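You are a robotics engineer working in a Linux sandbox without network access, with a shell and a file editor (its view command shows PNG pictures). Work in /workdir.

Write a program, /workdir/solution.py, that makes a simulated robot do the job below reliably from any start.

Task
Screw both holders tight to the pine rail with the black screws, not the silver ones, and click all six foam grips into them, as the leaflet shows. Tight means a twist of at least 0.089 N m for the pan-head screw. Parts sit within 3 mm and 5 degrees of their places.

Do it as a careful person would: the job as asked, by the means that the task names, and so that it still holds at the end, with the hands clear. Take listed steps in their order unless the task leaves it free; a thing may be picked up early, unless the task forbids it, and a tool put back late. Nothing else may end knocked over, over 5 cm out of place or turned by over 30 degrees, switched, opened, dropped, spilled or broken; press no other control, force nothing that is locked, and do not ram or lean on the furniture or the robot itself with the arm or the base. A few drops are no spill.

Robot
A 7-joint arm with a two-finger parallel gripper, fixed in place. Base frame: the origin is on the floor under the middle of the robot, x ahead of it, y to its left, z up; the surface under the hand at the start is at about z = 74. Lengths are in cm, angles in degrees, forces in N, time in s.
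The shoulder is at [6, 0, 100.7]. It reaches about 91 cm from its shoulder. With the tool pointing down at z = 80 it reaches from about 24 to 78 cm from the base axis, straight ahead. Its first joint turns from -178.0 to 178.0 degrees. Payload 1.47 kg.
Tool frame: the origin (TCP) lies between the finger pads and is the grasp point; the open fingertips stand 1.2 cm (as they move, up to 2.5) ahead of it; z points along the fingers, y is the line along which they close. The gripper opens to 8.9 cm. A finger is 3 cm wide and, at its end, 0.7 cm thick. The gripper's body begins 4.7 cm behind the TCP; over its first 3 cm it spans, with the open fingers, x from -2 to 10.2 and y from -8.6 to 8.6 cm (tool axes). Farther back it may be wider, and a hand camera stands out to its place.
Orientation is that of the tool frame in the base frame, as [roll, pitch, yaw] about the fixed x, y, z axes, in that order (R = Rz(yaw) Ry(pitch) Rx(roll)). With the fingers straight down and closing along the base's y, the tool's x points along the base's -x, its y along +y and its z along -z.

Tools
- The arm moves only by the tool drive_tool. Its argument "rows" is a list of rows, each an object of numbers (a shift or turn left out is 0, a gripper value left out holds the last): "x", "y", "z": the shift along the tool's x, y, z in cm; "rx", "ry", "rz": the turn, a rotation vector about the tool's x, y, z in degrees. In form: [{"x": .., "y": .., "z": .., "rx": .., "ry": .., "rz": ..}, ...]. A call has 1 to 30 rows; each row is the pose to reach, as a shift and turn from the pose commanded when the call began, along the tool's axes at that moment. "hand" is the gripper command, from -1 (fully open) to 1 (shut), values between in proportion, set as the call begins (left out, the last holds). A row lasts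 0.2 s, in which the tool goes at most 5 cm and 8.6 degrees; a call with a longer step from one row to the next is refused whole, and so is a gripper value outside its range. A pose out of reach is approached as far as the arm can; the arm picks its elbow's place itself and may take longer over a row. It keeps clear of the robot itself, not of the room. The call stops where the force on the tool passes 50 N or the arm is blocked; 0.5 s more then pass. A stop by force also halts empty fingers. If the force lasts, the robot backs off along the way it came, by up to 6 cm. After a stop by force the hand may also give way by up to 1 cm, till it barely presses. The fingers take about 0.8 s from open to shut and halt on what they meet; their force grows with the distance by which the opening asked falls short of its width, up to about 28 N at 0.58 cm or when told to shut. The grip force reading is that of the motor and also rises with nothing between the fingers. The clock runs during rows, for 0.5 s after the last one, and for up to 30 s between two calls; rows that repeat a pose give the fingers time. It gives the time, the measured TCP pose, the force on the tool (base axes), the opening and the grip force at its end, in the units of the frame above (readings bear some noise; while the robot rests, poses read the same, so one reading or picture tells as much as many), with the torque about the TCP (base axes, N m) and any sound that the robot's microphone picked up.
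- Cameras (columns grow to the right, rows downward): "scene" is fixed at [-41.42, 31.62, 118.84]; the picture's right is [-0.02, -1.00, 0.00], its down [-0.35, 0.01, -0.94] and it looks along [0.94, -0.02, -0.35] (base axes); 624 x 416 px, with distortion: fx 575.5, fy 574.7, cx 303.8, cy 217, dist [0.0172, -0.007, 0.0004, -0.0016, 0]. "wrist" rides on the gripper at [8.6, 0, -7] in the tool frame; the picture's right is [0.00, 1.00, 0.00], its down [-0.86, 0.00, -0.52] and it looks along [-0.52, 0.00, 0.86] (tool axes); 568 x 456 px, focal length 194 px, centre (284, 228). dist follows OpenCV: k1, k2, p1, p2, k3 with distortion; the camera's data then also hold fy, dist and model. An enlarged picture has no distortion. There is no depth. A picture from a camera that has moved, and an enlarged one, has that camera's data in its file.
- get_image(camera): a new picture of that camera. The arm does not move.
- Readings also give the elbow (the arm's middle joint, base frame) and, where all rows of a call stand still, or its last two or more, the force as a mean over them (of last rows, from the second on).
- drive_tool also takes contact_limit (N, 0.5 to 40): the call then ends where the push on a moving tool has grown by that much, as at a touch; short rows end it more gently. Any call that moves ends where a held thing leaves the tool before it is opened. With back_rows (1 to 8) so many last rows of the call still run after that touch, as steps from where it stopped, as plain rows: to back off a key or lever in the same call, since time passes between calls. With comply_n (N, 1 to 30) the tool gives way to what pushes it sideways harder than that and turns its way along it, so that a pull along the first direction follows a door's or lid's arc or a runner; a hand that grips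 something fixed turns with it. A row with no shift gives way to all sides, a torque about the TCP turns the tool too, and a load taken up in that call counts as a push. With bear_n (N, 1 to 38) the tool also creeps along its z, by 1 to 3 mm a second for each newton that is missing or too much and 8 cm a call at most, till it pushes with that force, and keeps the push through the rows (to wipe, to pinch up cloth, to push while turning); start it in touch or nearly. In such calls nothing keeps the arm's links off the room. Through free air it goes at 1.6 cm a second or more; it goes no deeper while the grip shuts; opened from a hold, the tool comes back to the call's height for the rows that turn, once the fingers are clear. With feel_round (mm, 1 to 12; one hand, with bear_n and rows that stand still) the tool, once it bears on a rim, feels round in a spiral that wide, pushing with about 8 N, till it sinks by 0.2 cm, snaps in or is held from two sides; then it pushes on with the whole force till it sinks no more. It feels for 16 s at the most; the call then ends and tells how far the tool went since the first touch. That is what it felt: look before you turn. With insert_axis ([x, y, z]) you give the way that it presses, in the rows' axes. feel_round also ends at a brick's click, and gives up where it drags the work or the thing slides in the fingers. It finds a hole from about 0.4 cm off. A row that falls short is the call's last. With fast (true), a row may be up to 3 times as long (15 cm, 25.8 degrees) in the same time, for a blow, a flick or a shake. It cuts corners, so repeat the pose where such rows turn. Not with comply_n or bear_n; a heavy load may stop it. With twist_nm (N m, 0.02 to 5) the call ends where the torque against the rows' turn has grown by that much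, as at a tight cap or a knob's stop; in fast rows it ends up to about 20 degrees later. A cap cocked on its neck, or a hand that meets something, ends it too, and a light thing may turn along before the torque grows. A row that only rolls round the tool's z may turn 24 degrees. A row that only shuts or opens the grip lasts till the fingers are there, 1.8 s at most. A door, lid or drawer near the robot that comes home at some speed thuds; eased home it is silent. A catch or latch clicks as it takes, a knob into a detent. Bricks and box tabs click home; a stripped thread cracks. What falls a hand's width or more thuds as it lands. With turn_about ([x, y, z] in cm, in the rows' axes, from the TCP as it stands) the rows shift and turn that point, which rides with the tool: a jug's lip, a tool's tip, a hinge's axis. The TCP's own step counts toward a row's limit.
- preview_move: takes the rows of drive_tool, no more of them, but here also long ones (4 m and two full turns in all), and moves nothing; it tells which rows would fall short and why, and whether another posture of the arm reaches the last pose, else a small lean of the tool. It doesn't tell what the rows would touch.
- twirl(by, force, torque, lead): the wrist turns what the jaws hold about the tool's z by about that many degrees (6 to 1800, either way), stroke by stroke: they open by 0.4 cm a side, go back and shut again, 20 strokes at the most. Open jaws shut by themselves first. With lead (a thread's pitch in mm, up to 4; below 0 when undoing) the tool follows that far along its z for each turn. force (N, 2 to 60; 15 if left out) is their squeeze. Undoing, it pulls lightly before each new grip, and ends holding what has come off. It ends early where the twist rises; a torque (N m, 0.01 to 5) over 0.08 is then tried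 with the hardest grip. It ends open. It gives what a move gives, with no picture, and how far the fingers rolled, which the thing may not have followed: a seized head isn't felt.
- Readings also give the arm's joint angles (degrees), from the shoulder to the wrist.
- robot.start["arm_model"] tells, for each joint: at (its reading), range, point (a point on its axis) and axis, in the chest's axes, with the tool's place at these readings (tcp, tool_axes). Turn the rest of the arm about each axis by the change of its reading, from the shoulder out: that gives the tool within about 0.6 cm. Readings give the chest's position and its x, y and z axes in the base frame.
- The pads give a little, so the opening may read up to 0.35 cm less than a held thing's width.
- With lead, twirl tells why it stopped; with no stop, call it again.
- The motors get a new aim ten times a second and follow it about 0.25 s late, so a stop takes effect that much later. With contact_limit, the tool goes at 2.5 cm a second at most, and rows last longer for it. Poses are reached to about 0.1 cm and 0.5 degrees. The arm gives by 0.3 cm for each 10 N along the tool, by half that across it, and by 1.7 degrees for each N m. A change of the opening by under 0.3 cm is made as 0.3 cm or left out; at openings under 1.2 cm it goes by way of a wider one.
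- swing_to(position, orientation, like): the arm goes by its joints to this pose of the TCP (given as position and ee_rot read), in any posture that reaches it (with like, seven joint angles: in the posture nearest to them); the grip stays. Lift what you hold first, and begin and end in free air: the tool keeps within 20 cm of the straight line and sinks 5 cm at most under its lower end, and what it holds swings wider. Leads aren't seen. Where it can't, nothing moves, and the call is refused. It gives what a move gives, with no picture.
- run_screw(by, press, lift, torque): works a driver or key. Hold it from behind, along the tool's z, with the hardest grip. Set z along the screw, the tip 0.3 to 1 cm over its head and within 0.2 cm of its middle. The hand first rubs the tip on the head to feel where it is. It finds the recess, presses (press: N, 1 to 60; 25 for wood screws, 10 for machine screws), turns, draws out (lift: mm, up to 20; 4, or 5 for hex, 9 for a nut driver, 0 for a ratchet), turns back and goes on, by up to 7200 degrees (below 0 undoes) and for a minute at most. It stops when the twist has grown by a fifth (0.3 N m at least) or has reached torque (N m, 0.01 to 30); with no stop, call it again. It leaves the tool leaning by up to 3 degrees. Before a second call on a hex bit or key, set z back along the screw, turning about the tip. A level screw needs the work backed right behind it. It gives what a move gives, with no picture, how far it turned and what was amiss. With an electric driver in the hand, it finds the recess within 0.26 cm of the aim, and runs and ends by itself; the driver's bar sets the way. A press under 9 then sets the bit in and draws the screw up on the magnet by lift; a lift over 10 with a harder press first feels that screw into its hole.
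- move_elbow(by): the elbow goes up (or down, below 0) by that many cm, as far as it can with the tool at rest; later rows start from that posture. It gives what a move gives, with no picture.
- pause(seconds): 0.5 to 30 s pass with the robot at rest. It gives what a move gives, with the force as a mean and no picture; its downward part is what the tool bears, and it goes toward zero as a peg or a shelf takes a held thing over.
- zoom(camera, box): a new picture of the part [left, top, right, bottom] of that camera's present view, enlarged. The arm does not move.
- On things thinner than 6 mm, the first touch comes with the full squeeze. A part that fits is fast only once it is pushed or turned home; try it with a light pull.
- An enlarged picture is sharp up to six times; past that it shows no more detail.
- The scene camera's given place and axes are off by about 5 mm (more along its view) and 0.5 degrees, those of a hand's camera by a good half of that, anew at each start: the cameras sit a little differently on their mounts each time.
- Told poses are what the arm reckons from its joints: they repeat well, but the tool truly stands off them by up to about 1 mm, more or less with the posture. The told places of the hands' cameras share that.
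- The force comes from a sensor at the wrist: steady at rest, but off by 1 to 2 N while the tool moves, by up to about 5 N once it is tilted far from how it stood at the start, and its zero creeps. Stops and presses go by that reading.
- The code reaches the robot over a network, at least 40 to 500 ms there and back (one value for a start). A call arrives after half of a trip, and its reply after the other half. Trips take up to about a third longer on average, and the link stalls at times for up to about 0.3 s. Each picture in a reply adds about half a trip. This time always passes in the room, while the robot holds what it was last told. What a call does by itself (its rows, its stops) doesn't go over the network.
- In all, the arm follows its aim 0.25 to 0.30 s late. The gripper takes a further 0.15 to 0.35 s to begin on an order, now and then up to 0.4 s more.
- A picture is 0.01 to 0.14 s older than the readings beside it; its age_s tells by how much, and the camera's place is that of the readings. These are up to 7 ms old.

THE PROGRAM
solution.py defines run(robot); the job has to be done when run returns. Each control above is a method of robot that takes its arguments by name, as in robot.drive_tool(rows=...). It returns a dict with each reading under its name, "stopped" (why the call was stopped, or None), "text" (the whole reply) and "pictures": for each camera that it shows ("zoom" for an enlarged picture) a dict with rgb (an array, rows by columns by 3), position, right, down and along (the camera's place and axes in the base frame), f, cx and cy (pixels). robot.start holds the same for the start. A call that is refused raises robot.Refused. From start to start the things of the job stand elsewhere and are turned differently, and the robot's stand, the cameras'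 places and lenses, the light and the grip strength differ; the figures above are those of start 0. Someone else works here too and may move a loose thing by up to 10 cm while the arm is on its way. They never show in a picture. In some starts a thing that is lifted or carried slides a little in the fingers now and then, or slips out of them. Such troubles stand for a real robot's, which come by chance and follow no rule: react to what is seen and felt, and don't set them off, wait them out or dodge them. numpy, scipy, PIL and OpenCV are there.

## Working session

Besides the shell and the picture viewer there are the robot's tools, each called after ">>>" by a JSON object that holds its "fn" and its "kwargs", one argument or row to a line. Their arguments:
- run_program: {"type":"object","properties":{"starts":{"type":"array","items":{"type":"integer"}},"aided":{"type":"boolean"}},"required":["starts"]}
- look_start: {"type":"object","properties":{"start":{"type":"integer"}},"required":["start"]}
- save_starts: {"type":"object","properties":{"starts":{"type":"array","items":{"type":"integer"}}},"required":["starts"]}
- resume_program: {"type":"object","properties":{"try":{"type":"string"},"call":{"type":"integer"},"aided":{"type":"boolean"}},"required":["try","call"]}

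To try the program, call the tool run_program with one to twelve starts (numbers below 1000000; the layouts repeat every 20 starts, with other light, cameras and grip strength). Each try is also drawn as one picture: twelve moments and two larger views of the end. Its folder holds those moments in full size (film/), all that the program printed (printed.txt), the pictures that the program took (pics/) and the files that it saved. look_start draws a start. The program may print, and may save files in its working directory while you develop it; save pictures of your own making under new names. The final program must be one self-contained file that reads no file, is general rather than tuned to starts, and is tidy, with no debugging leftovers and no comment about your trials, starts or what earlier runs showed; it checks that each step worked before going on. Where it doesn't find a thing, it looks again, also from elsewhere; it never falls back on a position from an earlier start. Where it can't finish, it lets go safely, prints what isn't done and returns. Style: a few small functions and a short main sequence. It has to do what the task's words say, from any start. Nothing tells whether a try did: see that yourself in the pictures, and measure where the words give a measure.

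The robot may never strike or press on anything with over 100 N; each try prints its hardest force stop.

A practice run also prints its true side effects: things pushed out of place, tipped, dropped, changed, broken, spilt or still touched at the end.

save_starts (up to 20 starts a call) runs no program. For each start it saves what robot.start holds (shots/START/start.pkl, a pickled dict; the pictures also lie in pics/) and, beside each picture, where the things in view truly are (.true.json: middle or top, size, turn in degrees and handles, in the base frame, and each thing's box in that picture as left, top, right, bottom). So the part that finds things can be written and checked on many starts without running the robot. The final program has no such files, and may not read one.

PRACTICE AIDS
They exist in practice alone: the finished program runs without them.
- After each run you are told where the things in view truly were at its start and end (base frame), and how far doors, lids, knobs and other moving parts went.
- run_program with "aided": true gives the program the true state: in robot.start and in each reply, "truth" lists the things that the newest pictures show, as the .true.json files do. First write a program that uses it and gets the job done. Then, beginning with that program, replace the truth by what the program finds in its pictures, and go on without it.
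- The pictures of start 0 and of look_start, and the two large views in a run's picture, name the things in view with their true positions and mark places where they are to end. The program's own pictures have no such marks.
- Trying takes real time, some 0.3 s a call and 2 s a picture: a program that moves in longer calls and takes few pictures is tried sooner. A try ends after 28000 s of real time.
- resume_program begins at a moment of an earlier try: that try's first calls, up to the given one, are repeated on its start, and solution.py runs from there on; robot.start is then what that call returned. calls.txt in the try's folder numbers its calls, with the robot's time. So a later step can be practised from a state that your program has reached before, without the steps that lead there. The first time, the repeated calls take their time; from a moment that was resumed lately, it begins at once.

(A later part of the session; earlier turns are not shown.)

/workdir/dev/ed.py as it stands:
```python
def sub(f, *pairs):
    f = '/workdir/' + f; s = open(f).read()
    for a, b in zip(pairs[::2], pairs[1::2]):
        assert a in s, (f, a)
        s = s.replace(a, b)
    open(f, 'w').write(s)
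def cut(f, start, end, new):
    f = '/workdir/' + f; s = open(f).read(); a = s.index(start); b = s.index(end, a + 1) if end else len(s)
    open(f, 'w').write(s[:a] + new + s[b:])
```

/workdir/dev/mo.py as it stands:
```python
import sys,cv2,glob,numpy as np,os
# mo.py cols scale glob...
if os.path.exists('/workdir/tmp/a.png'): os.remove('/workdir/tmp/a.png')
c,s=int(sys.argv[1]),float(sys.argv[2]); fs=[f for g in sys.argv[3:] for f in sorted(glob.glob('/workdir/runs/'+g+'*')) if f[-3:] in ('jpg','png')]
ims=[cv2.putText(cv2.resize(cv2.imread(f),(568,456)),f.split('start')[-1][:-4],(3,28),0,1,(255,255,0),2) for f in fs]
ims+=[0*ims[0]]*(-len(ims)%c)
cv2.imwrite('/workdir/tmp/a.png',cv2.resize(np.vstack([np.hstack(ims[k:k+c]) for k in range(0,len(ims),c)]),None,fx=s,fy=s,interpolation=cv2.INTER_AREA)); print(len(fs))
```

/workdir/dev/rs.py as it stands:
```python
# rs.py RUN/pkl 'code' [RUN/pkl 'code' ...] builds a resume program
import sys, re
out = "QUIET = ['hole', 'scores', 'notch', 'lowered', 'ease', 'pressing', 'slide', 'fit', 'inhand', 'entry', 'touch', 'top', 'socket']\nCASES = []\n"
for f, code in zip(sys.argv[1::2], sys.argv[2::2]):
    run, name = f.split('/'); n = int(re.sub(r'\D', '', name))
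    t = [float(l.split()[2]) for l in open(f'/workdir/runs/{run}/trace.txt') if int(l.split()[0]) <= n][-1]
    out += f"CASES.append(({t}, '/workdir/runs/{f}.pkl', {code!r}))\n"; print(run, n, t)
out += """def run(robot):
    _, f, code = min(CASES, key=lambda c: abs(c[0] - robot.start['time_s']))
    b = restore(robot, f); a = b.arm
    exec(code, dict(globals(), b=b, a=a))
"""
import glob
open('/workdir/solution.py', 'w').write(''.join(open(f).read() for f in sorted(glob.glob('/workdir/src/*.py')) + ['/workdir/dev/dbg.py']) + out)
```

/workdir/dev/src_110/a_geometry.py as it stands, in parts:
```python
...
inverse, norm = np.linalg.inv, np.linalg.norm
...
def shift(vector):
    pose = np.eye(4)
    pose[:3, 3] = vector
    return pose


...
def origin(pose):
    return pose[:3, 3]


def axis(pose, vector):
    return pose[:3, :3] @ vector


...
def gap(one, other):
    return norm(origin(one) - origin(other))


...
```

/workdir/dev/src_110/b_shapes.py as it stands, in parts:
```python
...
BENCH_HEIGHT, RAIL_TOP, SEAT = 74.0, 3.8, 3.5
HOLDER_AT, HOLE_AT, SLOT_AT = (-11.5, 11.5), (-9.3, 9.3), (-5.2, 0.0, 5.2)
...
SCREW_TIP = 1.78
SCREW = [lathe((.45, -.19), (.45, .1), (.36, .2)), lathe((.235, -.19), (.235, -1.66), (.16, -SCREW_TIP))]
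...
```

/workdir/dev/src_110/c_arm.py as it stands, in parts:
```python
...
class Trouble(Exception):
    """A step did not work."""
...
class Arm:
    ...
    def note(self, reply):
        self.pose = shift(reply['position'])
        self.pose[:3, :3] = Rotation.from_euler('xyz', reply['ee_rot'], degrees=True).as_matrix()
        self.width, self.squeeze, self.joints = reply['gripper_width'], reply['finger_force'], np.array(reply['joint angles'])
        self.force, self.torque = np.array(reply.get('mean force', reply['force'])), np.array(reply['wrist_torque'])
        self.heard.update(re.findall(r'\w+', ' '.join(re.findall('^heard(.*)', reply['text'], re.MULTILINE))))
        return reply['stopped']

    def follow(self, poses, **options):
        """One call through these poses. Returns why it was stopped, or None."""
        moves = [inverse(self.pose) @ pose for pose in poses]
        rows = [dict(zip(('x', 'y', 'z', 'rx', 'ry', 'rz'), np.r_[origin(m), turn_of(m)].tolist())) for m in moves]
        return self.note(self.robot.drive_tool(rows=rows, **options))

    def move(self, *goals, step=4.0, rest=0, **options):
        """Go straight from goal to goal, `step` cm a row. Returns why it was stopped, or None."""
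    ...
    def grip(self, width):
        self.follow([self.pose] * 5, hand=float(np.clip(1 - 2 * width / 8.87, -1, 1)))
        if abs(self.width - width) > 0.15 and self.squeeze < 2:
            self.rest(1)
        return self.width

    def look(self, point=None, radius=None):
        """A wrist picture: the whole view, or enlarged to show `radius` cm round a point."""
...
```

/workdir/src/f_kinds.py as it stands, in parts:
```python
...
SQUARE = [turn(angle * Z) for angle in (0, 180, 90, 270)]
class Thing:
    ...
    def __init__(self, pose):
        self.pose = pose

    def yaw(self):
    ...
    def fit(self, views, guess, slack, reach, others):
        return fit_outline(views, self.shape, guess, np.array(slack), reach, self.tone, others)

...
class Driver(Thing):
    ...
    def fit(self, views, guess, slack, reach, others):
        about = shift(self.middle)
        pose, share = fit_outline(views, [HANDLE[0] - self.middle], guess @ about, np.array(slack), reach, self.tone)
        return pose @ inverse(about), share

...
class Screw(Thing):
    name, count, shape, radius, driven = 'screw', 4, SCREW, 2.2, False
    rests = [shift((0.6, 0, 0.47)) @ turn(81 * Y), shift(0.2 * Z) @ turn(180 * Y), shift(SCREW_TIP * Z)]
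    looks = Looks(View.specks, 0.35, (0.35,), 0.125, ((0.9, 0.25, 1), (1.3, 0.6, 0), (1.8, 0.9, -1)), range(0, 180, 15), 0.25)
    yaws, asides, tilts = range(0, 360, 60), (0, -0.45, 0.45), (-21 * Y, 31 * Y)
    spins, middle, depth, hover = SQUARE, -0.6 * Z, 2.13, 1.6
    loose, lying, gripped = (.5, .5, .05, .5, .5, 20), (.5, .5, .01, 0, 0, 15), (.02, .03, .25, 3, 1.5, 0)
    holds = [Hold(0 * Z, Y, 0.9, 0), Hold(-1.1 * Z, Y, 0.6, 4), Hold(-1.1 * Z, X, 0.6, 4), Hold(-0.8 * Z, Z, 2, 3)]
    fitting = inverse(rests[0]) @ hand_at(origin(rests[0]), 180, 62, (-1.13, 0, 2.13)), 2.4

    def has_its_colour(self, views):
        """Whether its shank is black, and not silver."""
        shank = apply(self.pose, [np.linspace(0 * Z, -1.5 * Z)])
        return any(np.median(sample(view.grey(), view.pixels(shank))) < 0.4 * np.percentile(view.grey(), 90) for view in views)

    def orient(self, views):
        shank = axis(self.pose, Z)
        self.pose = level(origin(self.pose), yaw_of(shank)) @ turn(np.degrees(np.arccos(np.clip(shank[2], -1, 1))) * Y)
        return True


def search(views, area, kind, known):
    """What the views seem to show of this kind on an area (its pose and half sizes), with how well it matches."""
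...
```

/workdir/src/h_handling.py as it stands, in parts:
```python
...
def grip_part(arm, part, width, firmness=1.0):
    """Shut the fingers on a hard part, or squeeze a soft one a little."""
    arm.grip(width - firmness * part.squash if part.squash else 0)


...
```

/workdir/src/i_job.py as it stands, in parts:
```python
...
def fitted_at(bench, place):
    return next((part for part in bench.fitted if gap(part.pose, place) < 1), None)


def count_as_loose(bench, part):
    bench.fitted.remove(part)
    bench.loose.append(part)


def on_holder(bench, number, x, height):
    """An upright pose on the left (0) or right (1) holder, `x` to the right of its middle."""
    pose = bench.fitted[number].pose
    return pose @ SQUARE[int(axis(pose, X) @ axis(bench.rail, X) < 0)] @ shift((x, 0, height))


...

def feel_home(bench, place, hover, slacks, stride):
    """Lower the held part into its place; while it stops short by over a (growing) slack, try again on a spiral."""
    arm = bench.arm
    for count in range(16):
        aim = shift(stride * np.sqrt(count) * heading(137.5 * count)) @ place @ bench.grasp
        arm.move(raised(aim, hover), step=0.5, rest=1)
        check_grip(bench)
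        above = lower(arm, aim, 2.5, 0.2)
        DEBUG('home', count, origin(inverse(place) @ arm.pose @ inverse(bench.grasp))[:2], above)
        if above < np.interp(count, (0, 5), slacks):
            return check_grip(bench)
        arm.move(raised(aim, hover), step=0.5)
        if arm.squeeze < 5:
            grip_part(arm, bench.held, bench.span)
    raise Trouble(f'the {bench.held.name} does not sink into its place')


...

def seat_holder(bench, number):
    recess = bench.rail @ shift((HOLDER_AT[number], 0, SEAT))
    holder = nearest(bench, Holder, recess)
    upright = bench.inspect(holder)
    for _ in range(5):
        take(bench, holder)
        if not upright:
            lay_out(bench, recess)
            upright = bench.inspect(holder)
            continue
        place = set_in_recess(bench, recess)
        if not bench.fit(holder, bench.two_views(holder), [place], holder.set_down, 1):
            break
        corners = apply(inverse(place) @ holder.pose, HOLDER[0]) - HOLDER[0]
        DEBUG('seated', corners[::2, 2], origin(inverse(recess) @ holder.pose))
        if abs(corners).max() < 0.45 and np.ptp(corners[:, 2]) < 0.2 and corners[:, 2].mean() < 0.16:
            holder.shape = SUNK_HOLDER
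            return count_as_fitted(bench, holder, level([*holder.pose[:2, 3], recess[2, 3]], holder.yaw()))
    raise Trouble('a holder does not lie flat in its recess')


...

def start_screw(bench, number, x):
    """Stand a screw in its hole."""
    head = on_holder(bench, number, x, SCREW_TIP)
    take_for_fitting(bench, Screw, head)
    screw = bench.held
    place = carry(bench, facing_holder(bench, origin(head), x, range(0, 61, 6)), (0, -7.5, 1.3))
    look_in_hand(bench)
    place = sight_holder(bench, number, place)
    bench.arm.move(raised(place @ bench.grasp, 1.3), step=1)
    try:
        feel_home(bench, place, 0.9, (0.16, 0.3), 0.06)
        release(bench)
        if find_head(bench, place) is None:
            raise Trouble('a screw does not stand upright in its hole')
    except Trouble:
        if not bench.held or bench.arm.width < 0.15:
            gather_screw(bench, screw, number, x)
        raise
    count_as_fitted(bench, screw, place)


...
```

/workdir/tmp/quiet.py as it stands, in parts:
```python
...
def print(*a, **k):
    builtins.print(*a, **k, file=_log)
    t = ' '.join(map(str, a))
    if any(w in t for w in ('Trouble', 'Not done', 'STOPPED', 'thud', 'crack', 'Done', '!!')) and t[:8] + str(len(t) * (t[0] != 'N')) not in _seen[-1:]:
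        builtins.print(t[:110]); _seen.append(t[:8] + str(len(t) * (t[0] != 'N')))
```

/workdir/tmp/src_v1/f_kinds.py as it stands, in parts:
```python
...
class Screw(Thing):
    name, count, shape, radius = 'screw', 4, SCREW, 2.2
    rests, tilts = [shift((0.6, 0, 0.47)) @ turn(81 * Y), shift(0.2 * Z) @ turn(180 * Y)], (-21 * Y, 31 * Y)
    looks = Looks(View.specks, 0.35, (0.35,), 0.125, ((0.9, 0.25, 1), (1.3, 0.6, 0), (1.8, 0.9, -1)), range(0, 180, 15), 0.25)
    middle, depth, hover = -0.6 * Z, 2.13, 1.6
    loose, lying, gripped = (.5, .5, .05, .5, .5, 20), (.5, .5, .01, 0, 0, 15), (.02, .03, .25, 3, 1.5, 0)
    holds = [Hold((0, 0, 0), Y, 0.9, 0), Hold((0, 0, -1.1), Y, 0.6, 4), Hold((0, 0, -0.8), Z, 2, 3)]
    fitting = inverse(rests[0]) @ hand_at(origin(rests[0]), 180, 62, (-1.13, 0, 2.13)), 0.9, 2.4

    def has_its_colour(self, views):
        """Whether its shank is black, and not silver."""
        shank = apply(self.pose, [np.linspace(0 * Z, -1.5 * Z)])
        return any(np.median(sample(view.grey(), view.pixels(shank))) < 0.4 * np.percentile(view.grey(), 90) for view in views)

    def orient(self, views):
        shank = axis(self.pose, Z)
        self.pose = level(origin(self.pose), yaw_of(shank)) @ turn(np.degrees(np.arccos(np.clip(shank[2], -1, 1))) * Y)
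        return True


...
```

```bash
cd /workdir && cat > tmp/q.py <<'EOF'
import glob,re,sys
for run in sys.argv[1:]:
    tot=ch=lost=lostch=0; per={}
    for d in sorted(glob.glob(f'/workdir/runs/{run}_start*')):
        L=open(d+'/trace.txt').read().split('\n')
        opened=False
        for i,l in enumerate(L):
            m=re.search(r' h(\S*) ',l)
            if not m or not m[1]: continue
            h=float(m[1])
            if opened and .4<h<.65:
                tot+=1; c='left' in l; ch+=c; per[d[-2:]]=per.get(d[-2:],'')+('c' if c else '.')
                for k in L[i+1:]:
                    mm=re.search(r' h(\S*) ',k)
                    if not mm or (mm[1] and float(mm[1])<.4): break
                    last=k
                if float(re.search(r' f(\S+)',last)[1])<.5: lost+=1; lostch+=c; per[d[-2:]]+='L'
            opened=abs(h-.053)<.002
    print(run,tot,'chatter',ch,'lost',lost,'lost after chatter',lostch,per)
EOF
python tmp/q.py 094 110 116; ls runs | cut -c1-3 | uniq -c | awk '$1>5' | tr '\n' ' '; cat dev/foamstat.py | head -30
```

```text
094 70 chatter 0 lost 25 lost after chatter 0 {'53': '..L.', '54': '.L..L.L..', '55': '.L.L.L.L.L.', '56': '...L.L.L..', '57': '...L...', '58': '..L..L..', '59': '.L.L....', '60': '..L..L.L.', '61': '......', '62': '..L....', '63': '.L.L....', '64': '.L.L....'}
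110 66 chatter 8 lost 0 lost after chatter 0 {'66': '...cc..', '67': '......', '68': '......', '70': '....c..', '71': '......', '72': '..............', '73': 'c....c..c..', '74': 'c....c', '75': '...'}
116 80 chatter 20 lost 2 lost after chatter 2 {'78': '......', '79': '.ccc.ccccL.', '80': '......', '81': '......', '82': '......', '83': '..ccccc.cLc..', '84': '.......', '85': '......', '86': 'c.c...', '87': '..c.....', '88': 'c.c..c.'}
     10 010      10 011       8 019       6 031       6 046       6 053       6 054       6 055       8 062      10 072      10 075      12 092      12 094      12 110      12 116 import glob,re,sys,numpy as np
rows=[]
for f in sorted(sum((glob.glob(f'runs/{p}*/log.txt') for p in sys.argv[1:]),[])):
    cur=None
    for l in open(f):
        n=[float(x) for x in re.findall(r'-?\d+\.?\d*',l)]
        if l.startswith('  entry'): cur=dict(run=f[5:-8],entry=n[:3],P=[],top=None,call=0)
        elif cur and l.startswith('  top') and cur['top'] is None: cur['top']=n[0]
        elif cur and l.startswith('  pressing'): cur['P'].append(n[1:5])
        elif cur and 'snap' in l: cur['call']=int(n[0])
        elif cur and l.startswith('  foam err'):
            cur['err']=n; rows.append(cur); cur=None
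print(len(rows))
good=[]
for r in rows:
    if not r['P'] or len(r['err'])<5: continue
    P=np.array(r['P']); lat=np.hypot(P[:,1],P[:,2]).max()
    if abs(r['err'][4])>=2: print(r['run'],r['call'],r['entry'],r['top'],'sunk',P[-1,0],'F',P[-1,3],'lat %.1f'%lat,r['err'])
    else: good.append((r['top'] or 0,P[-1,0],P[-1,3],lat,abs(r['err'][4])))
g=np.array(good); print(np.percentile(g,[0,10,50,90,100],axis=0).round(2)); print((g[:,3]>4).sum(), (g[:,2]>18).sum(), g[:,4].sum())
```

```bash
cd /workdir && cat > tmp/t.py <<'EOF'
def run(robot):
    def g(w, n=5):
        r = robot.drive_tool(rows=[{}] * n, **({} if w is None else dict(hand=1 - 2 * w / 8.87)))
        return f"{r['gripper_width']}/{r['finger_force']}{'S' if r['stopped'] else ''}"
    for k in range(4):
        for ws in ((2.34,), (2.2,), (2.1,), (2.0, 2.4), (3.0, 2.4), (2.55,)):
            print(ws, *[g(w) for w in ws], g(None), end=' | '); g(4.2)
        print()
EOF
cp tmp/t.py solution.py; grep -v "^  ease\|^  scores\|travel off" runs/116_start77/log.txt | cut -c1-140 | grep -A32 "STAGE start_screw 1 -9.3"
```

```text
STAGE start_screw 1 -9.3 call 294 time 519.5 cpu 22
  fit 303 screw 2 0.84 [-0.23 -0.03 -1.23] [-174.    0.   27.] err [0.05 0.05 0.05] tilt 81 yaw -4
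  take screw 0.87 0 False 0.9 2.5 [ 0.35  0.51 -0.79]
  fit 308 screw 1 0.91 [-0.01 -0.02 -0.03] [-1. -0.  0.] err [0.05 0.09 0.05] tilt 81 yaw -4
  lowered 0.09
  fit 325 screw 2 0.63 [ 0.06 -0.01 -0.  ] [ 0. -0.  0.] err [ 0.06  0.05 -0.02] tilt 81 yaw -60
  fit 325 screw 2 0.72 [-0.01 -0.    0.01] [ 0. -0. 33.] err [ 0.06  0.05 -0.01] tilt 81 yaw -60
  fit 330 screw 1 0.74 [-0.   -0.01  0.  ] [ 1.  0. -0.] err [ 0.06  0.05 -0.02] tilt 81 yaw -60
  lowered 0.1
  fit 339 screw H 0.8 [-0.    0.01  0.01] [ 1.  1. -0.] err [-0.05  0.08  0.  ] tilt 1 yaw -15
  fit 340 holder 1 0.91 [ 0.12 -0.07  0.  ] [0. 0. 0.] err [ 0.09 -0.12 -0.03] tilt 0 yaw 0
  home 0 [-0.15 -0.02] 0.49
    345 STOPPED stopped in row 1: the held thing left the tool; the commanded pose is now the measured one
Trouble: the screw is not in the fingers as it should be.
survey 404 leafle -5,18; screwd 39,9; holder ; foam g -34,-10 -28,10 -45,7 -44,-4 -40,14 -34,15; screw 21,-14;
  fit 408 screw 2 0.66 [-1.43 -0.02 -0.6 ] [-85. -46.  99.] err [ 0.03  0.08 -0.03] tilt 0 yaw 61
  fit 408 screw 2 0.67 [-0.01  0.    0.01] [  0.  -1. -60.] err [ 0.03  0.08 -0.03] tilt 0 yaw 61
  take screw -0.1 0 False 0.9 2.5 [-0.4  -0.3  -0.87]
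  fit 413 screw 1 0.92 [-0.03  0.03  0.  ] [ 0. -0. -6.] err [ 0.07  0.07 -0.03] tilt 0 yaw 61
  lowered -0.2
  fit 432 screw 2 0.64 [ 1.01 -0.08 -0.01] [ 1. -0. -0.] err [0.01 0.08 0.01] tilt 81 yaw 80
  fit 432 screw 2 0.66 [-0.    0.    0.01] [ 0.  1. 16.] err [-0.    0.08  0.03] tilt 81 yaw 80
  fit 437 screw 1 0.79 [ 0.   -0.03  0.01] [ 0.  0. -0.] err [-0.    0.12  0.01] tilt 81 yaw 80
  lowered 0.1
  fit 446 screw H 0.8 [-0. -0.  0.] [ 0.  1. -0.] err [-0.06 -0.01 -0.09] tilt 0 yaw 46
  fit 447 holder 1 0.93 [-0.12 -0.03  0.  ] [ 0.  0. -0.] err [ 0.11 -0.02 -0.03] tilt 0 yaw 0
  home 0 [ 0.06 -0.08] 0.02
  head0454 [-0.08  0.2 ] 0.13
Trouble: a screw does not stand upright in its hole.
survey 513 leafle -5,18; screwd 39,9; holder ; foam g -34,-10 -28,10 -45,7 -44,-4 -40,14 -34,15; screw 22,-14;
  fit 519 screw 2 0.78 [-0.22  0.11 -1.33] [-171.   -0.   27.] err [ 0.04 -0.    0.02] tilt 80 yaw -7
  fit 522 screw 1 0.89 [-0.   -0.01  0.  ] [-0.  0.  0.] err [ 0.03 -0.    0.02] tilt 80 yaw -7
  lowered 0.08
```

>>> {"fn": "resume_program", "kwargs": {
  "try": "116_start83",
  "call": 841,
  "aided": true
}}

```text
start 83: the program ran to its end; ended at 1777 s after 80 calls; force stops 0; side effects: none; picture: runs/117_start83/film.png
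truly, at the start (base frame, cm): three-slot holder middle [25.5, 46.1, 77.0], turned -40.0 degrees; three-slot holder middle [40.5, 24.8, 77.0], turned -50.0 degrees; foam grip middle [21.5, 63.9, 75.3], turned -144.0 degrees; foam grip middle [14.2, 68.7, 75.3], turned 173.0 degrees; foam grip middle [45.9, 63.1, 75.3], turned 40.0 degrees; foam grip middle [44.4, 70.5, 75.3], turned -167.0 degrees; foam grip middle [18.2, 42.0, 75.3], turned -41.0 degrees; foam grip middle [25.1, 36.4, 75.3], turned 52.0 degrees; pan-head screw middle [61.1, -3.5, 74.3], turned -72.0 degrees; pan-head screw middle [33.9, 20.3, 74.3], turned -174.0 degrees; boxed screw middle [4.4, 56.2, 74.7], turned -102.0 degrees; boxed screw middle [7.2, 53.6, 74.7], turned 85.0 degrees; boxed screw middle [6.0, 57.9, 74.7], turned -88.0 degrees; screw carton middle [6.6, 55.6, 74.8], turned -41.0 degrees; boxed screw middle [9.1, 55.5, 74.7], turned -147.0 degrees; folded teal t-shirt middle [-11.7, 84.1, 77.1], turned -44.0 degrees
truly, at the end (base frame, cm): three-slot holder middle [37.3, 50.3, 80.5], turned -45.0 degrees; three-slot holder middle [53.6, 34.1, 80.5], turned -45.0 degrees; foam grip middle [21.5, 63.9, 75.3], turned -144.0 degrees; foam grip middle [14.2, 68.7, 75.3], turned 173.0 degrees; foam grip middle [33.7, 54.0, 81.2], turned 135.0 degrees; foam grip middle [44.4, 70.5, 75.3], turned -167.0 degrees; foam grip middle [18.2, 42.0, 75.3], turned -41.0 degrees; foam grip middle [36.8, 31.9, 75.3], turned 174.0 degrees; pan-head screw middle [47.0, 40.7, 77.4], turned 133.0 degrees; pan-head screw middle [30.8, 57.0, 77.4], turned 110.0 degrees; pan-head screw middle [43.9, 43.8, 77.4], turned 116.0 degrees; rack top rail middle [45.4, 42.2, 75.9], turned -45.0 degrees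; boxed screw middle [9.1, 55.5, 74.7], turned -147.0 degrees; boxed screw middle [7.2, 53.6, 74.7], turned 85.0 degrees; screw block middle [58.5, 7.9, 75.1], turned -45.0 degrees; screw carton middle [6.6, 55.6, 74.8], turned -41.0 degrees
truly, parts that move: way bar (green end pushed in: it drives in; red: o slides from -5 (shut) to 5 (open) mm: 5 at the start, 5 to 5 on the way, 5 at the end; electric cross screwdriver shaft turns from 0 (shut) to 360 (open) degrees: 0 at the start, -9075.1 to 0 on the way, -9075.1 at the end
(2.34,) 2.67/4.2S 2.67/6.7S | (2.2,) 2.35/5.5 2.35/5.2 | (2.1,) 2.6/2.8S 2.33/5.7 | (2.0, 2.4) 2.25/7.5 2.52/2.8 2.52/2.6 | (3.0, 2.4) 3.0/0.1 2.52/2.7 2.52/3.1 | (2.55,) 2.6/1.8 2.6/2.3 | 
(2.34,) 2.48/3.0 2.48/3.5 | (2.2,) 3.12/1.1S 2.35/4.9 | (2.1,) 2.27/7.0 2.27/6.6 | (2.0, 2.4) 2.25/7.9 2.2/17.6 2.73/0.4S | (3.0, 2.4) 3.05/0.1 3.4/0.0S 2.52/2.7 | (2.55,) 2.65/0.8S 2.65/1.3 | 
(2.34,) 2.67/0.5S 2.73/0.0S | (2.2,) 2.55/9.9S 2.35/4.7 | (2.1,) 2.33/5.9 2.33/6.5 | (2.0, 2.4) 2.25/8.2 2.4/9.7 3.4/0.1S | (3.0, 2.4) 2.95/0.2 2.73/0.2S 3.35/0.0S | (2.55,) 2.6/1.7 2.6/1.8 | 
(2.34,) 2.48/3.2 2.48/3.2 | (2.2,) 2.35/5.2 2.35/4.8 | (2.1,) 2.27/5.9 2.33/5.6 | (2.0, 2.4) 2.25/7.8 2.48/3.4 2.48/2.8 | (3.0, 2.4) 2.95/0.0 2.52/3.0 2.52/3.3 | (2.55,) 2.55/2.4 2.55/2.1 |
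```

```bash
cd /workdir && cat > tmp/e.py <<'EOF'
exec(open('/workdir/dev/ed.py').read())
sub('src/h_handling.py', '''    """Shut the fingers on a hard part, or squeeze a soft one a little."""
    arm.grip(width - firmness * part.squash if part.squash else 0)
''', '''    """Shut the fingers on a hard part. Squeeze a soft one a little; while it jitters in them, anew and harder."""
    arm.grip(width - firmness * part.squash if part.squash else 0)
    if arm.stopped and firmness < 1:
        arm.grip(width + 1)
        grip_part(arm, part, width, firmness + 0.15)
''')
sub('src/c_arm.py', """        return reply['stopped']
""", """        self.stopped = reply.get('stopped')
""", """        return self.note(self.robot.drive_tool(rows=rows, **options))
""", """        self.note(self.robot.drive_tool(rows=rows, **options))
        return self.stopped
""")
EOF
python tmp/e.py; python dev/foamstat.py 116; grep -v "^  ease\|^  scores\|travel off" runs/116_start77/log.txt | cut -c1-120 | grep -A22 "fit 522"; python dev/mo.py 4 0.6 116_start77/head04 116_start77/head05 116_start77/head06 116_start77/head02; awk '($1>=455 && $1<=468)' runs/116_start77/trace.txt | cut -c1-110
```

```text
66
[[-0.22 -0.14  3.7   0.18  0.  ]
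 [-0.2  -0.13  5.48  1.37  0.  ]
 [-0.07 -0.11  7.87  2.25  0.  ]
 [-0.03 -0.    8.76  3.25  1.  ]
 [-0.02  0.01  9.47  4.06  1.  ]]
1 0 7.0
  fit 522 screw 1 0.89 [-0.   -0.01  0.  ] [-0.  0.  0.] err [ 0.03 -0.    0.02] tilt 80 yaw -7
  lowered 0.08
  fit 531 screw H 0.96 [-0.01  0.   -0.04] [0. 1. 0.] err [ 0.02  0.04 -0.03] tilt 0 yaw -90
  fit 532 holder 1 0.07 [ 0.02 -0.18  0.  ] [ 0.  0. -0.] err [ 0.06  1.85 -0.33] tilt 0 yaw -13
Trouble: a holder is not where it was seated.
survey 579 leafle -5,18; screwd 39,9; holder ; foam g -34,-10 -28,10 -45,7 -44,-4 -40,14 -34,15; screw 25,-14;
  fit 584 screw 2 0.74 [-0.23 -0.05 -1.22] [177.  -0. -28.] err [-0.05  0.03  0.04] tilt 80 yaw -90
  fit 589 screw 1 0.91 [-0.   -0.03  0.01] [ 0.  0. -0.] err [-0.06  0.06  0.05] tilt 80 yaw -90
  lowered 0.07
  fit 598 screw H 0.85 [-0.    0.01  0.01] [0. 0. 0.] err [-0.   -0.   -0.05] tilt 1 yaw 89
  fit 599 holder 1 0.08 [-0.01 -0.04  0.  ] [0. 0. 0.] err [ 0.03  1.99 -0.33] tilt 0 yaw -13
Trouble: a holder is not where it was seated.
survey 643 leafle -5,18; screwd 39,9; holder ; foam g -34,-10 -28,10 -45,7 -44,-4 -40,14 -34,15; screw 25,-14;
  fit 649 screw 2 0.7 [-0.21 -0.15 -1.22] [178.  -0. -28.] err [0.02 0.01 0.03] tilt 80 yaw -90
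  fit 654 screw 1 0.84 [-0.   -0.04 -0.02] [ 0. -0. -0.] err [0.04 0.05 0.03] tilt 80 yaw -90
  lowered 0.06
  fit 663 screw H 0.87 [-0.    0.01  0.06] [ 0.  0. -0.] err [0.02 0.   0.  ] tilt 1 yaw -90
  fit 664 holder 1 0.16 [-0.01  0.    0.  ] [0. 0. 0.] err [ 0.03  2.04 -0.33] tilt 0 yaw -13
Trouble: a holder is not where it was seated.
survey 711 leafle -5,18; screwd 39,9; holder ; foam g -34,-10 -28,10 -45,7 -44,-4 -40,14 -34,15; screw 25,-14;
  fit 715 screw 2 0.62 [-0.18 -0.07 -1.19] [178.   0. -28.] err [0.06 0.08 0.  ] tilt 80 yaw -90
  fit 715 screw 2 0.72 [-0.02  0.01  0.01] [-0. -0. 32.] err [0.05 0.07 0.02] tilt 80 yaw -90
  fit 720 screw 1 0.92 [-0.   -0.01  0.01] [-0.  0.  0.] err [0.05 0.09 0.  ] tilt 80 yaw -90
3
455 drive 859.4 n6 h c p[13.84, -56.03, 84.15] F[0.4, -0.4, 0.0] w1.89 f0.1 
456 drive 861.8 n5 h-0.19 c p[13.83, -56.05, 84.15] F[0.4, -0.1, 0.1] w5.29 f0.1 
457 drive 863.2 n3 h c p[13.81, -56.04, 88.99] F[0.3, 0.1, 0.3] w5.29 f0.1 
458 drive 865.3 n6 h c p[20.21, -60.28, 89.05] F[0.4, -0.3, -0.1] w5.29 f0.2 
459 drive 866.8 n3 h c p[20.07, -60.23, 83.63] F[0.2, 0.0, -0.1] w5.29 f0.2 
460 drive 869.3 n7 h c3.0 p[20.08, -60.32, 81.47] F[0.0, 0.7, 1.1] w5.29 f0.1 stopped in row 7: the force on t
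461 drive 872.0 n5 h1.0 c p[20.12, -60.26, 81.42] F[0.4, -0.2, -0.2] w0.48 f25.3 
462 drive 874.8 n10 h c5 p[20.1, -60.23, 82.0] F[0.2, -0.2, -0.6] w0.48 f26.2 
463 drive 876.4 n4 h c p[20.1, -60.29, 85.75] F[0.0, 0.2, -0.2] w0.53 f26.1 
464 drive 878.3 n5 h c p[20.1, -60.29, 85.72] F[0.0, 0.1, -0.3] w0.48 f25.7 
465 drive 879.6 n2 h c p[20.09, -60.27, 88.98] F[0.2, -0.1, -0.4] w0.53 f26.1 
466 drive 886.5 n30 h c p[12.53, -51.33, 89.02] F[0.1, 0.2, -0.3] w0.59 f26.7 
467 drive 888.9 n8 h c p[11.17, -49.8, 88.97] F[0.3, -0.2, -0.3] w0.59 f26.0 
468 drive 893.3 n4 h c6 p[11.1, -49.66, 80.46] F[0.1, -0.2, -0.3] w0.65 f26.1 
```

View /workdir/tmp/a.png

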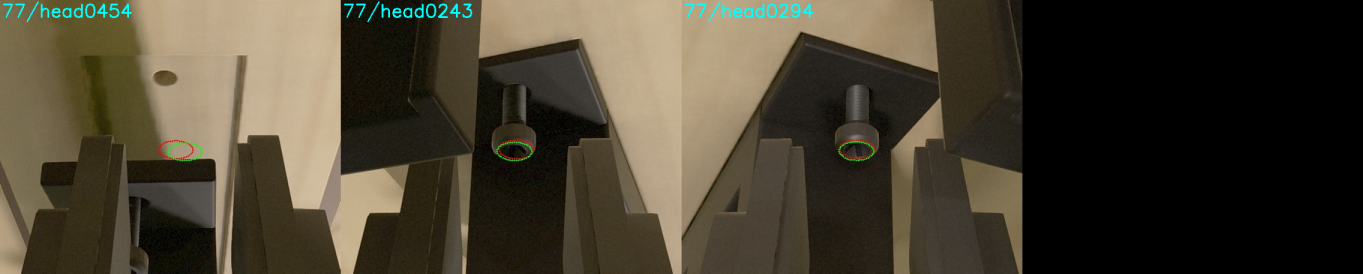

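```bash
cd /workdir && awk '($1>=438 && $1<=455)' runs/116_start77/trace.txt | cut -c1-110; echo;  awk '($1>=289 && $1<=294)' runs/116_start77/trace.txt | cut -c1-110; python dev/mo.py 3 0.75 116_start77/fit0446 116_start77/fit0447 116_start77/head0454
```

```text
438 drive 829.7 n1 h c p[9.89, -51.17, 77.79] F[-0.2, 0.1, -0.8] w2.36 f0.0 
439 drive 831.1 n3 h c2.5 p[10.0, -51.2, 76.93] F[0.1, 0.1, -1.1] w2.36 f0.0 
440 drive 833.9 n9 h c2.5 p[9.92, -51.22, 76.54] F[0.3, 0.3, -0.6] w2.36 f0.1 stopped in row 9: the force on t
441 drive 836.4 n5 h1.0 c p[9.91, -51.21, 76.54] F[0.2, 0.0, -1.2] w0.88 f28.1 
442 drive 837.8 n3 h c p[9.92, -51.22, 78.56] F[-0.1, 0.3, -1.4] w0.88 f28.2 
443 drive 839.2 n2 h c p[9.88, -51.17, 80.92] F[0.2, 0.2, -1.3] w0.88 f27.4 
444 drive 843.8 n19 h c p[13.67, -56.17, 82.32] F[0.2, 0.2, 0.2] w0.88 f28.6 
445 drive 845.0 n2 h c6 p[13.64, -56.17, 82.06] F[-0.1, 0.1, 0.2] w0.88 f27.8 
448 drive 848.4 n8 h c p[19.02, -61.33, 82.23] F[-0.2, -0.3, 0.3] w0.88 f28.3 
449 drive 849.6 n2 h c p[19.02, -61.47, 81.83] F[0.2, -0.1, 0.4] w0.88 f28.1 
450 drive 850.9 n2 h c2.5 p[18.97, -61.36, 81.37] F[0.2, 0.1, 0.3] w0.88 f28.2 
451 drive 853.2 n9 h c2.5 p[19.1, -61.37, 80.89] F[2.0, -1.2, -0.6] w0.88 f28.1 stopped in row 8: the force on
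452 drive 855.5 n5 h0.571 c p[18.6, -61.43, 81.03] F[-2.8, -1.4, -0.1] w1.92 f0.2 
453 drive 856.9 n3 h c p[18.77, -61.46, 83.63] F[-2.1, -1.9, 0.4] w1.89 f0.0 
455 drive 859.4 n6 h c p[13.84, -56.03, 84.15] F[0.4, -0.4, 0.0] w1.89 f0.1 

289 drive 512.7 n2 h c p[34.31, -45.18, 81.8] F[0.4, -0.3, -0.5] w0.88 f28.3 
290 drive 513.9 n2 h c2.5 p[34.27, -45.28, 81.25] F[0.3, 0.0, -0.8] w0.88 f28.2 
291 drive 516.0 n8 h c2.5 p[34.22, -45.3, 80.87] F[-0.4, 1.2, 0.2] w0.88 f28.1 stopped in row 7: the force on 
292 drive 518.0 n5 h0.571 c p[34.23, -45.34, 80.88] F[0.4, 0.1, -0.9] w1.89 f0.0 
293 drive 519.5 n3 h c p[34.27, -45.32, 83.51] F[0.3, -0.3, -0.7] w1.89 f0.1 
3
```

View /workdir/tmp/a.png

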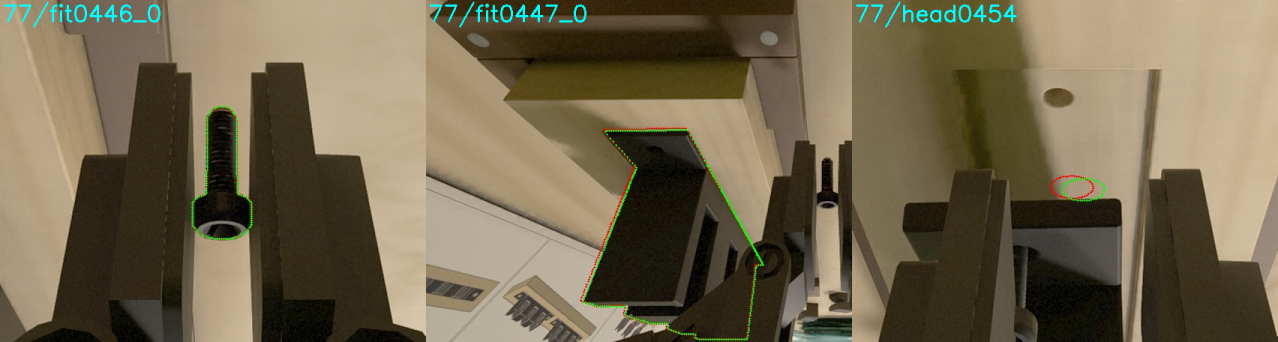

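```bash
cd /workdir && cat > tmp/e.py <<'EOF'
exec(open('/workdir/dev/ed.py').read())
cut('src/i_job.py', 'def on_holder(', 'def feel_home', '''def recess_of(bench, number):
    """The place of the left (0) or right (1) holder."""
    return bench.rail @ shift((HOLDER_AT[number], 0, SEAT))


def on_holder(bench, number, x, height):
    """An upright pose on a holder, `x` to the right of its middle."""
    pose = fitted_at(bench, recess_of(bench, number)).pose
    return pose @ SQUARE[int(axis(pose, X) @ axis(bench.rail, X) < 0)] @ shift((x, 0, height))


def sight_holder(bench, number, place):
    """The rail has play in its jig: see where a holder is now, and return where a place on it has gone."""
    holder = fitted_at(bench, recess_of(bench, number))
    before = holder.pose
    if not bench.fit(holder, [bench.arm.look(origin(place), 7)], [before], holder.seated, 0.5):
        if not any(part.driven and gap(part.pose, before) < 11 for part in bench.fitted):
            count_as_loose(bench, holder)
        raise Trouble('a holder is not where it was seated')
    return holder.pose @ inverse(before) @ place


''')
sub('src/i_job.py', """def seat_holder(bench, number):
    recess = bench.rail @ shift((HOLDER_AT[number], 0, SEAT))
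    holder""", """def seat_holder(bench, number):
    \"\"\"Put a holder into its recess, unless one is there.\"\"\"
    recess = recess_of(bench, number)
    if fitted_at(bench, recess):
        return None
    holder""", '''    """Stand a screw in its hole."""
    head = on_holder(bench, number, x, SCREW_TIP)
''', '''    """Stand a screw in its hole, unless one is there."""
    seat_holder(bench, number)
    head = on_holder(bench, number, x, SCREW_TIP)
    if fitted_at(bench, head):
        return
''', """    head = on_holder(bench, number, x, SCREW_TIP)
    if not fitted_at(bench, head):
        start_screw(bench, number, x)
    screw = fitted_at(bench, head)
""", """    start_screw(bench, number, x)
    screw = fitted_at(bench, on_holder(bench, number, x, SCREW_TIP))
""", "if gap(part.pose, place) < 1), None)", "if gap(part.pose, place) < 2), None)")
sub('src/f_kinds.py', "    name, count, shape, radius, driven = 'screw', 4, SCREW, 2.2, False", "    name, count, shape, radius = 'screw', 4, SCREW, 2.2",
"        self.pose = pose\n", "        self.pose, self.driven = pose, False\n")
EOF
python tmp/e.py; cat > tmp/q.py <<'EOF'
import glob,re,sys,numpy as np
D=[]
for d in sorted(glob.glob('/workdir/runs/116_start*')+glob.glob('/workdir/runs/110_start*')+glob.glob('/workdir/runs/09[24]_start*')):
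    try: L=open(d+'/trace.txt').read().strip().split('\n')
    except OSError: continue
    for a,b in zip(L,L[1:]):
        if ' h0.571' in b:
            P=[np.array(eval(re.search(r' p(\[.*?\])',x)[1])) for x in (a,b)]; D.append((round(float(np.linalg.norm(P[0]-P[1])),2),d[-11:],b.split()[0]))
print(len(D),sorted(D)[-8:])
EOF
python tmp/q.py; cp runs/116_start77/pose0447.pkl runs/116_start77/pose0451.pkl; python dev/rs.py 116_start77/pose0451 "
p = a.pose
for k in range(3):
    a.grip(1.9); a.brief('open')
    if gap(a.pose, p) < .25: break
    a.follow([p] * 5, hand=1); a.brief('shut')
a.move(raised(a.pose, 2.6), step=1); a.brief('up'); print(find_head(b, p @ inverse(b.grasp))); tr(b, 'three', 'pan')" 116_start77/survey0513 "look_over(b); attempt(b, start_screw, 1, 9.3); [attempt(b, drive_screw, 1, x) for x in HOLE_AT]; attempt(b, put_driver_back); withdraw(b); tr(b, 'three', 'pan')"
```

```text
303 [(0.16, '116_start77', '540'), (0.19, '116_start84', '169'), (0.22, '092_start42', '248'), (0.24, '092_start51', '351'), (0.25, '092_start47', '528'), (0.25, '116_start85', '187'), (0.27, '116_start79', '374'), (0.52, '116_start77', '452')]
116_start77 451 853.2
116_start77 513 957.6
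```

>>> {"fn": "resume_program", "kwargs": {
  "try": "116_start77",
  "call": 451,
  "aided": true
}}

```text
start 77: the program ran to its end; ended at 860 s after 6 calls; force stops 0; side effects: none; picture: runs/118_start77/film.png
truly, at the start (base frame, cm): three-slot holder middle [36.3, -19.9, 77.0], turned 0.0 degrees; three-slot holder middle [15.0, -39.3, 77.0], turned -115.0 degrees; foam grip middle [52.2, -13.8, 75.3], turned 99.0 degrees; foam grip middle [71.9, -18.2, 75.3], turned -14.0 degrees; foam grip middle [63.6, -11.6, 75.3], turned -158.0 degrees; foam grip middle [69.8, -31.7, 75.3], turned 135.0 degrees; foam grip middle [61.4, -32.9, 75.3], turned 89.0 degrees; foam grip middle [73.2, -27.2, 75.3], turned 167.0 degrees; pan-head screw middle [-6.7, -51.4, 74.3], turned 126.0 degrees; pan-head screw middle [0.9, -65.5, 74.3], turned 121.0 degrees; pan-head screw middle [15.5, -51.1, 74.3], turned 92.0 degrees; boxed screw middle [48.4, -9.2, 74.7], turned 123.0 degrees; boxed screw middle [46.5, -7.2, 74.7], turned -5.0 degrees; screw carton middle [48.6, -6.6, 74.8], turned -131.0 degrees; boxed screw middle [50.8, -6.0, 74.7], turned -178.0 degrees; boxed screw middle [49.1, -4.4, 74.7], turned 168.0 degrees
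truly, at the end (base frame, cm): three-slot holder middle [43.2, -37.2, 80.5], turned 45.0 degrees; three-slot holder middle [27.0, -53.5, 80.5], turned -135.0 degrees; foam grip middle [52.2, -13.8, 75.3], turned 99.0 degrees; foam grip middle [71.9, -18.2, 75.3], turned -14.0 degrees; foam grip middle [63.6, -11.6, 75.3], turned -158.0 degrees; foam grip middle [69.8, -31.7, 75.3], turned 135.0 degrees; foam grip middle [61.4, -32.9, 75.3], turned 89.0 degrees; foam grip middle [73.2, -27.2, 75.3], turned 167.0 degrees; pan-head screw middle [32.6, -44.0, 78.1], turned -145.0 degrees; pan-head screw middle [49.9, -30.7, 78.5], turned 60.0 degrees; pan-head screw middle [15.0, -54.7, 75.0], turned -157.0 degrees; tool block middle [14.2, -79.1, 77.5], turned -114.0 degrees; electric cross screwdriver middle [14.1, -79.1, 89.9], turned -114.0 degrees; screw block middle [0.8, -58.5, 75.1], turned -135.0 degrees; rack top rail middle [35.1, -45.4, 75.9], turned -135.0 degrees; leaflet middle [59.1, -60.3, 87.3], turned -126.0 degrees
truly, parts that move: way bar (green end pushed in: it drives in; red: o slides from -5 (shut) to 5 (open) mm: 5 at the start, 5 to 5 on the way, 5 at the end; electric cross screwdriver shaft turns from 0 (shut) to 360 (open) degrees: 0 at the start, 0 to 0 on the way, 0 at the end
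open 857.3 [ 19.06 -61.39  80.69] F [ 0.72 -0.3   1.59] T [-0.02, 0.02, -0.01] w 1.89 0.1 q [-68  56 -28  64  38  82  36]
up 858.7 [ 18.96 -61.34  83.25] F [0.2 0.2 0.1] T [-0.02, 0.02, -0.01] w 1.89 0.1 q [-68  54 -28  63  37  84  37]
  head0003 [ 0.12 -0.12] 0.15
None
   T three-sl [-11.53  -0.18   6.53] 45.0 0
   T three-sl [11.45 -0.1   6.53] -135.0 0
   T pan-head [ 0.78 -2.87  4.13] -145.0 81
   T pan-head [-2.26 -0.11  4.53] -168.0 0
   T pan-head [-20.86  -0.05   4.53] 60.0 0
   T pan-head [20.79 -7.74  1.03] -157.0 1
```

>>> {"fn": "resume_program", "kwargs": {
  "try": "116_start77",
  "call": 513,
  "aided": true
}}

```text
start 77: the program ran to its end; ended at 1597 s after 330 calls; force stops 0; side effects: none; picture: runs/119_start77/film.png
truly, at the start (base frame, cm): three-slot holder middle [36.3, -19.9, 77.0], turned 0.0 degrees; three-slot holder middle [15.0, -39.3, 77.0], turned -115.0 degrees; foam grip middle [52.2, -13.8, 75.3], turned 99.0 degrees; foam grip middle [71.9, -18.2, 75.3], turned -14.0 degrees; foam grip middle [63.6, -11.6, 75.3], turned -158.0 degrees; foam grip middle [69.8, -31.7, 75.3], turned 135.0 degrees; foam grip middle [61.4, -32.9, 75.3], turned 89.0 degrees; foam grip middle [73.2, -27.2, 75.3], turned 167.0 degrees; pan-head screw middle [-6.7, -51.4, 74.3], turned 126.0 degrees; pan-head screw middle [0.9, -65.5, 74.3], turned 121.0 degrees; pan-head screw middle [15.5, -51.1, 74.3], turned 92.0 degrees; boxed screw middle [48.4, -9.2, 74.7], turned 123.0 degrees; boxed screw middle [46.5, -7.2, 74.7], turned -5.0 degrees; screw carton middle [48.6, -6.6, 74.8], turned -131.0 degrees; boxed screw middle [50.8, -6.0, 74.7], turned -178.0 degrees; boxed screw middle [49.1, -4.4, 74.7], turned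 168.0 degrees
truly, at the end (base frame, cm): three-slot holder middle [43.2, -37.2, 80.5], turned 45.0 degrees; three-slot holder middle [27.0, -53.5, 80.5], turned -135.0 degrees; foam grip middle [52.2, -13.8, 75.3], turned 99.0 degrees; foam grip middle [71.9, -18.2, 75.3], turned -14.0 degrees; foam grip middle [63.6, -11.6, 75.3], turned -158.0 degrees; foam grip middle [69.8, -31.7, 75.3], turned 135.0 degrees; foam grip middle [61.4, -32.9, 75.3], turned 89.0 degrees; foam grip middle [73.2, -27.2, 75.3], turned 167.0 degrees; pan-head screw middle [36.7, -43.8, 78.5], turned -168.0 degrees; pan-head screw middle [49.8, -30.6, 78.5], turned 60.0 degrees; pan-head screw middle [33.6, -46.9, 77.4], turned 98.0 degrees; rack top rail middle [35.1, -45.3, 75.9], turned -135.0 degrees; screw block middle [0.8, -58.5, 75.1], turned -135.0 degrees; leaflet middle [59.1, -60.3, 87.3], turned -126.0 degrees; boxed screw middle [48.4, -9.2, 74.7], turned 123.0 degrees; boxed screw middle [46.5, -7.2, 74.7], turned -5.0 degrees
truly, parts that move: way bar (green end pushed in: it drives in; red: o slides from -5 (shut) to 5 (open) mm: 5 at the start, 5 to 5 on the way, 5 at the end; electric cross screwdriver shaft turns from 0 (shut) to 360 (open) degrees: 0 at the start, -4463.7 to 0 on the way, -4463.7 at the end
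survey 37 leafle -5,18; screwd 39,9; holder ; foam g -34,-10 -28,10 -45,7 -44,-4 -40,14 -34,15; screw 1,-2;
  take screw 2.7 0 False 0.9 4.0 [ 0. -0. -1.]
  travel off 68 0.1 [ -3.  51. -63. 134. -66.  20. 148.] [-55.  26.  -7. 133. -94.  55. 156.]
  home 0 [ 0.07 -0.08] -0.05
  head0086 [0.18 0.06] 0.31
  take screwdriver 7.98 0 False 4.1 6.2 [ 0.67  0.26 -0.7 ]
  tip0106 [ 0.08 -0.44] 0.63
  head0109 [ 0.18 -0.12] 0.08
  tip0115 [-0.22 -0.62] 0.65
  home 0 [ 0.01 -0.05] 0.59
  home 1 [-0.09 -0.2 ] -0.32
Trouble: a screw is not tight.
survey 191 leafle -5,18; screwd 38,9; holder ; foam g -28,10 -34,-10 -45,7 -44,-4 -40,14 -34,15; screw 22,-7;
  take screw 0.5 0 False 0.9 2.5 [ 0.03  0.67 -0.74]
  home 0 [-0.    0.02] 0.04
  take screwdriver 7.92 0 False 4.1 6.2 [ 0.67  0.27 -0.69]
  tip0259 [ 0.12 -0.42] 0.61
    271 heard: click
  press -1.21 [-1.02  0.64 12.78] 0.34
  travel off 280 0.12 [-147.    3.   60.  117.   51.   50.   86.] [-94.   1.   6. 118.  54.  52.  85.]
    295 heard: click
  press -1.29 [-0.41  0.99 12.23] 0.35
  travel off 305 0.06 [-101.   46.   43.   67.  -75.   55. -108.] [ -69.   39.  -11.   70.  -33.   37. -122.]
  tip0309 [-0.34 -0.8 ] 0.7
  home 0 [-0.04 -0.02] -0.18
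   T three-sl [-11.53  -0.18   6.53] 45.0 0
   T three-sl [11.45 -0.1   6.53] -135.0 0
   T pan-head [20.72 -0.17  3.43] 18.0 0
   T pan-head [-2.26 -0.11  4.53] -168.0 0
   T pan-head [-20.86  -0.19   4.53] 60.0 0
   T pan-head [ 2.12 -0.11  3.43] 98.0 0
```

```bash
cd /workdir && python dev/rs.py 116_start77/stage294 "
h = fitted_at(b, recess_of(b, 1)); pose = h.pose; take(b, h)
g = b.rail @ level((12.2, -1.6, 3.8), -12) @ SQUARE[int(axis(pose, X) @ axis(b.rail, X) < 0)] @ b.grasp
a.move(raised(g, 1.7), step=1); lower(a, g); release(b); h.pose = pose; tr(b, 'three', 'pan')
attempt(b, start_screw, 1, 9.3); [attempt(b, drive_screw, 1, x) for x in HOLE_AT]; attempt(b, put_driver_back); withdraw(b); tr(b, 'three', 'pan')"
```

```text
116_start77 294 519.5
```

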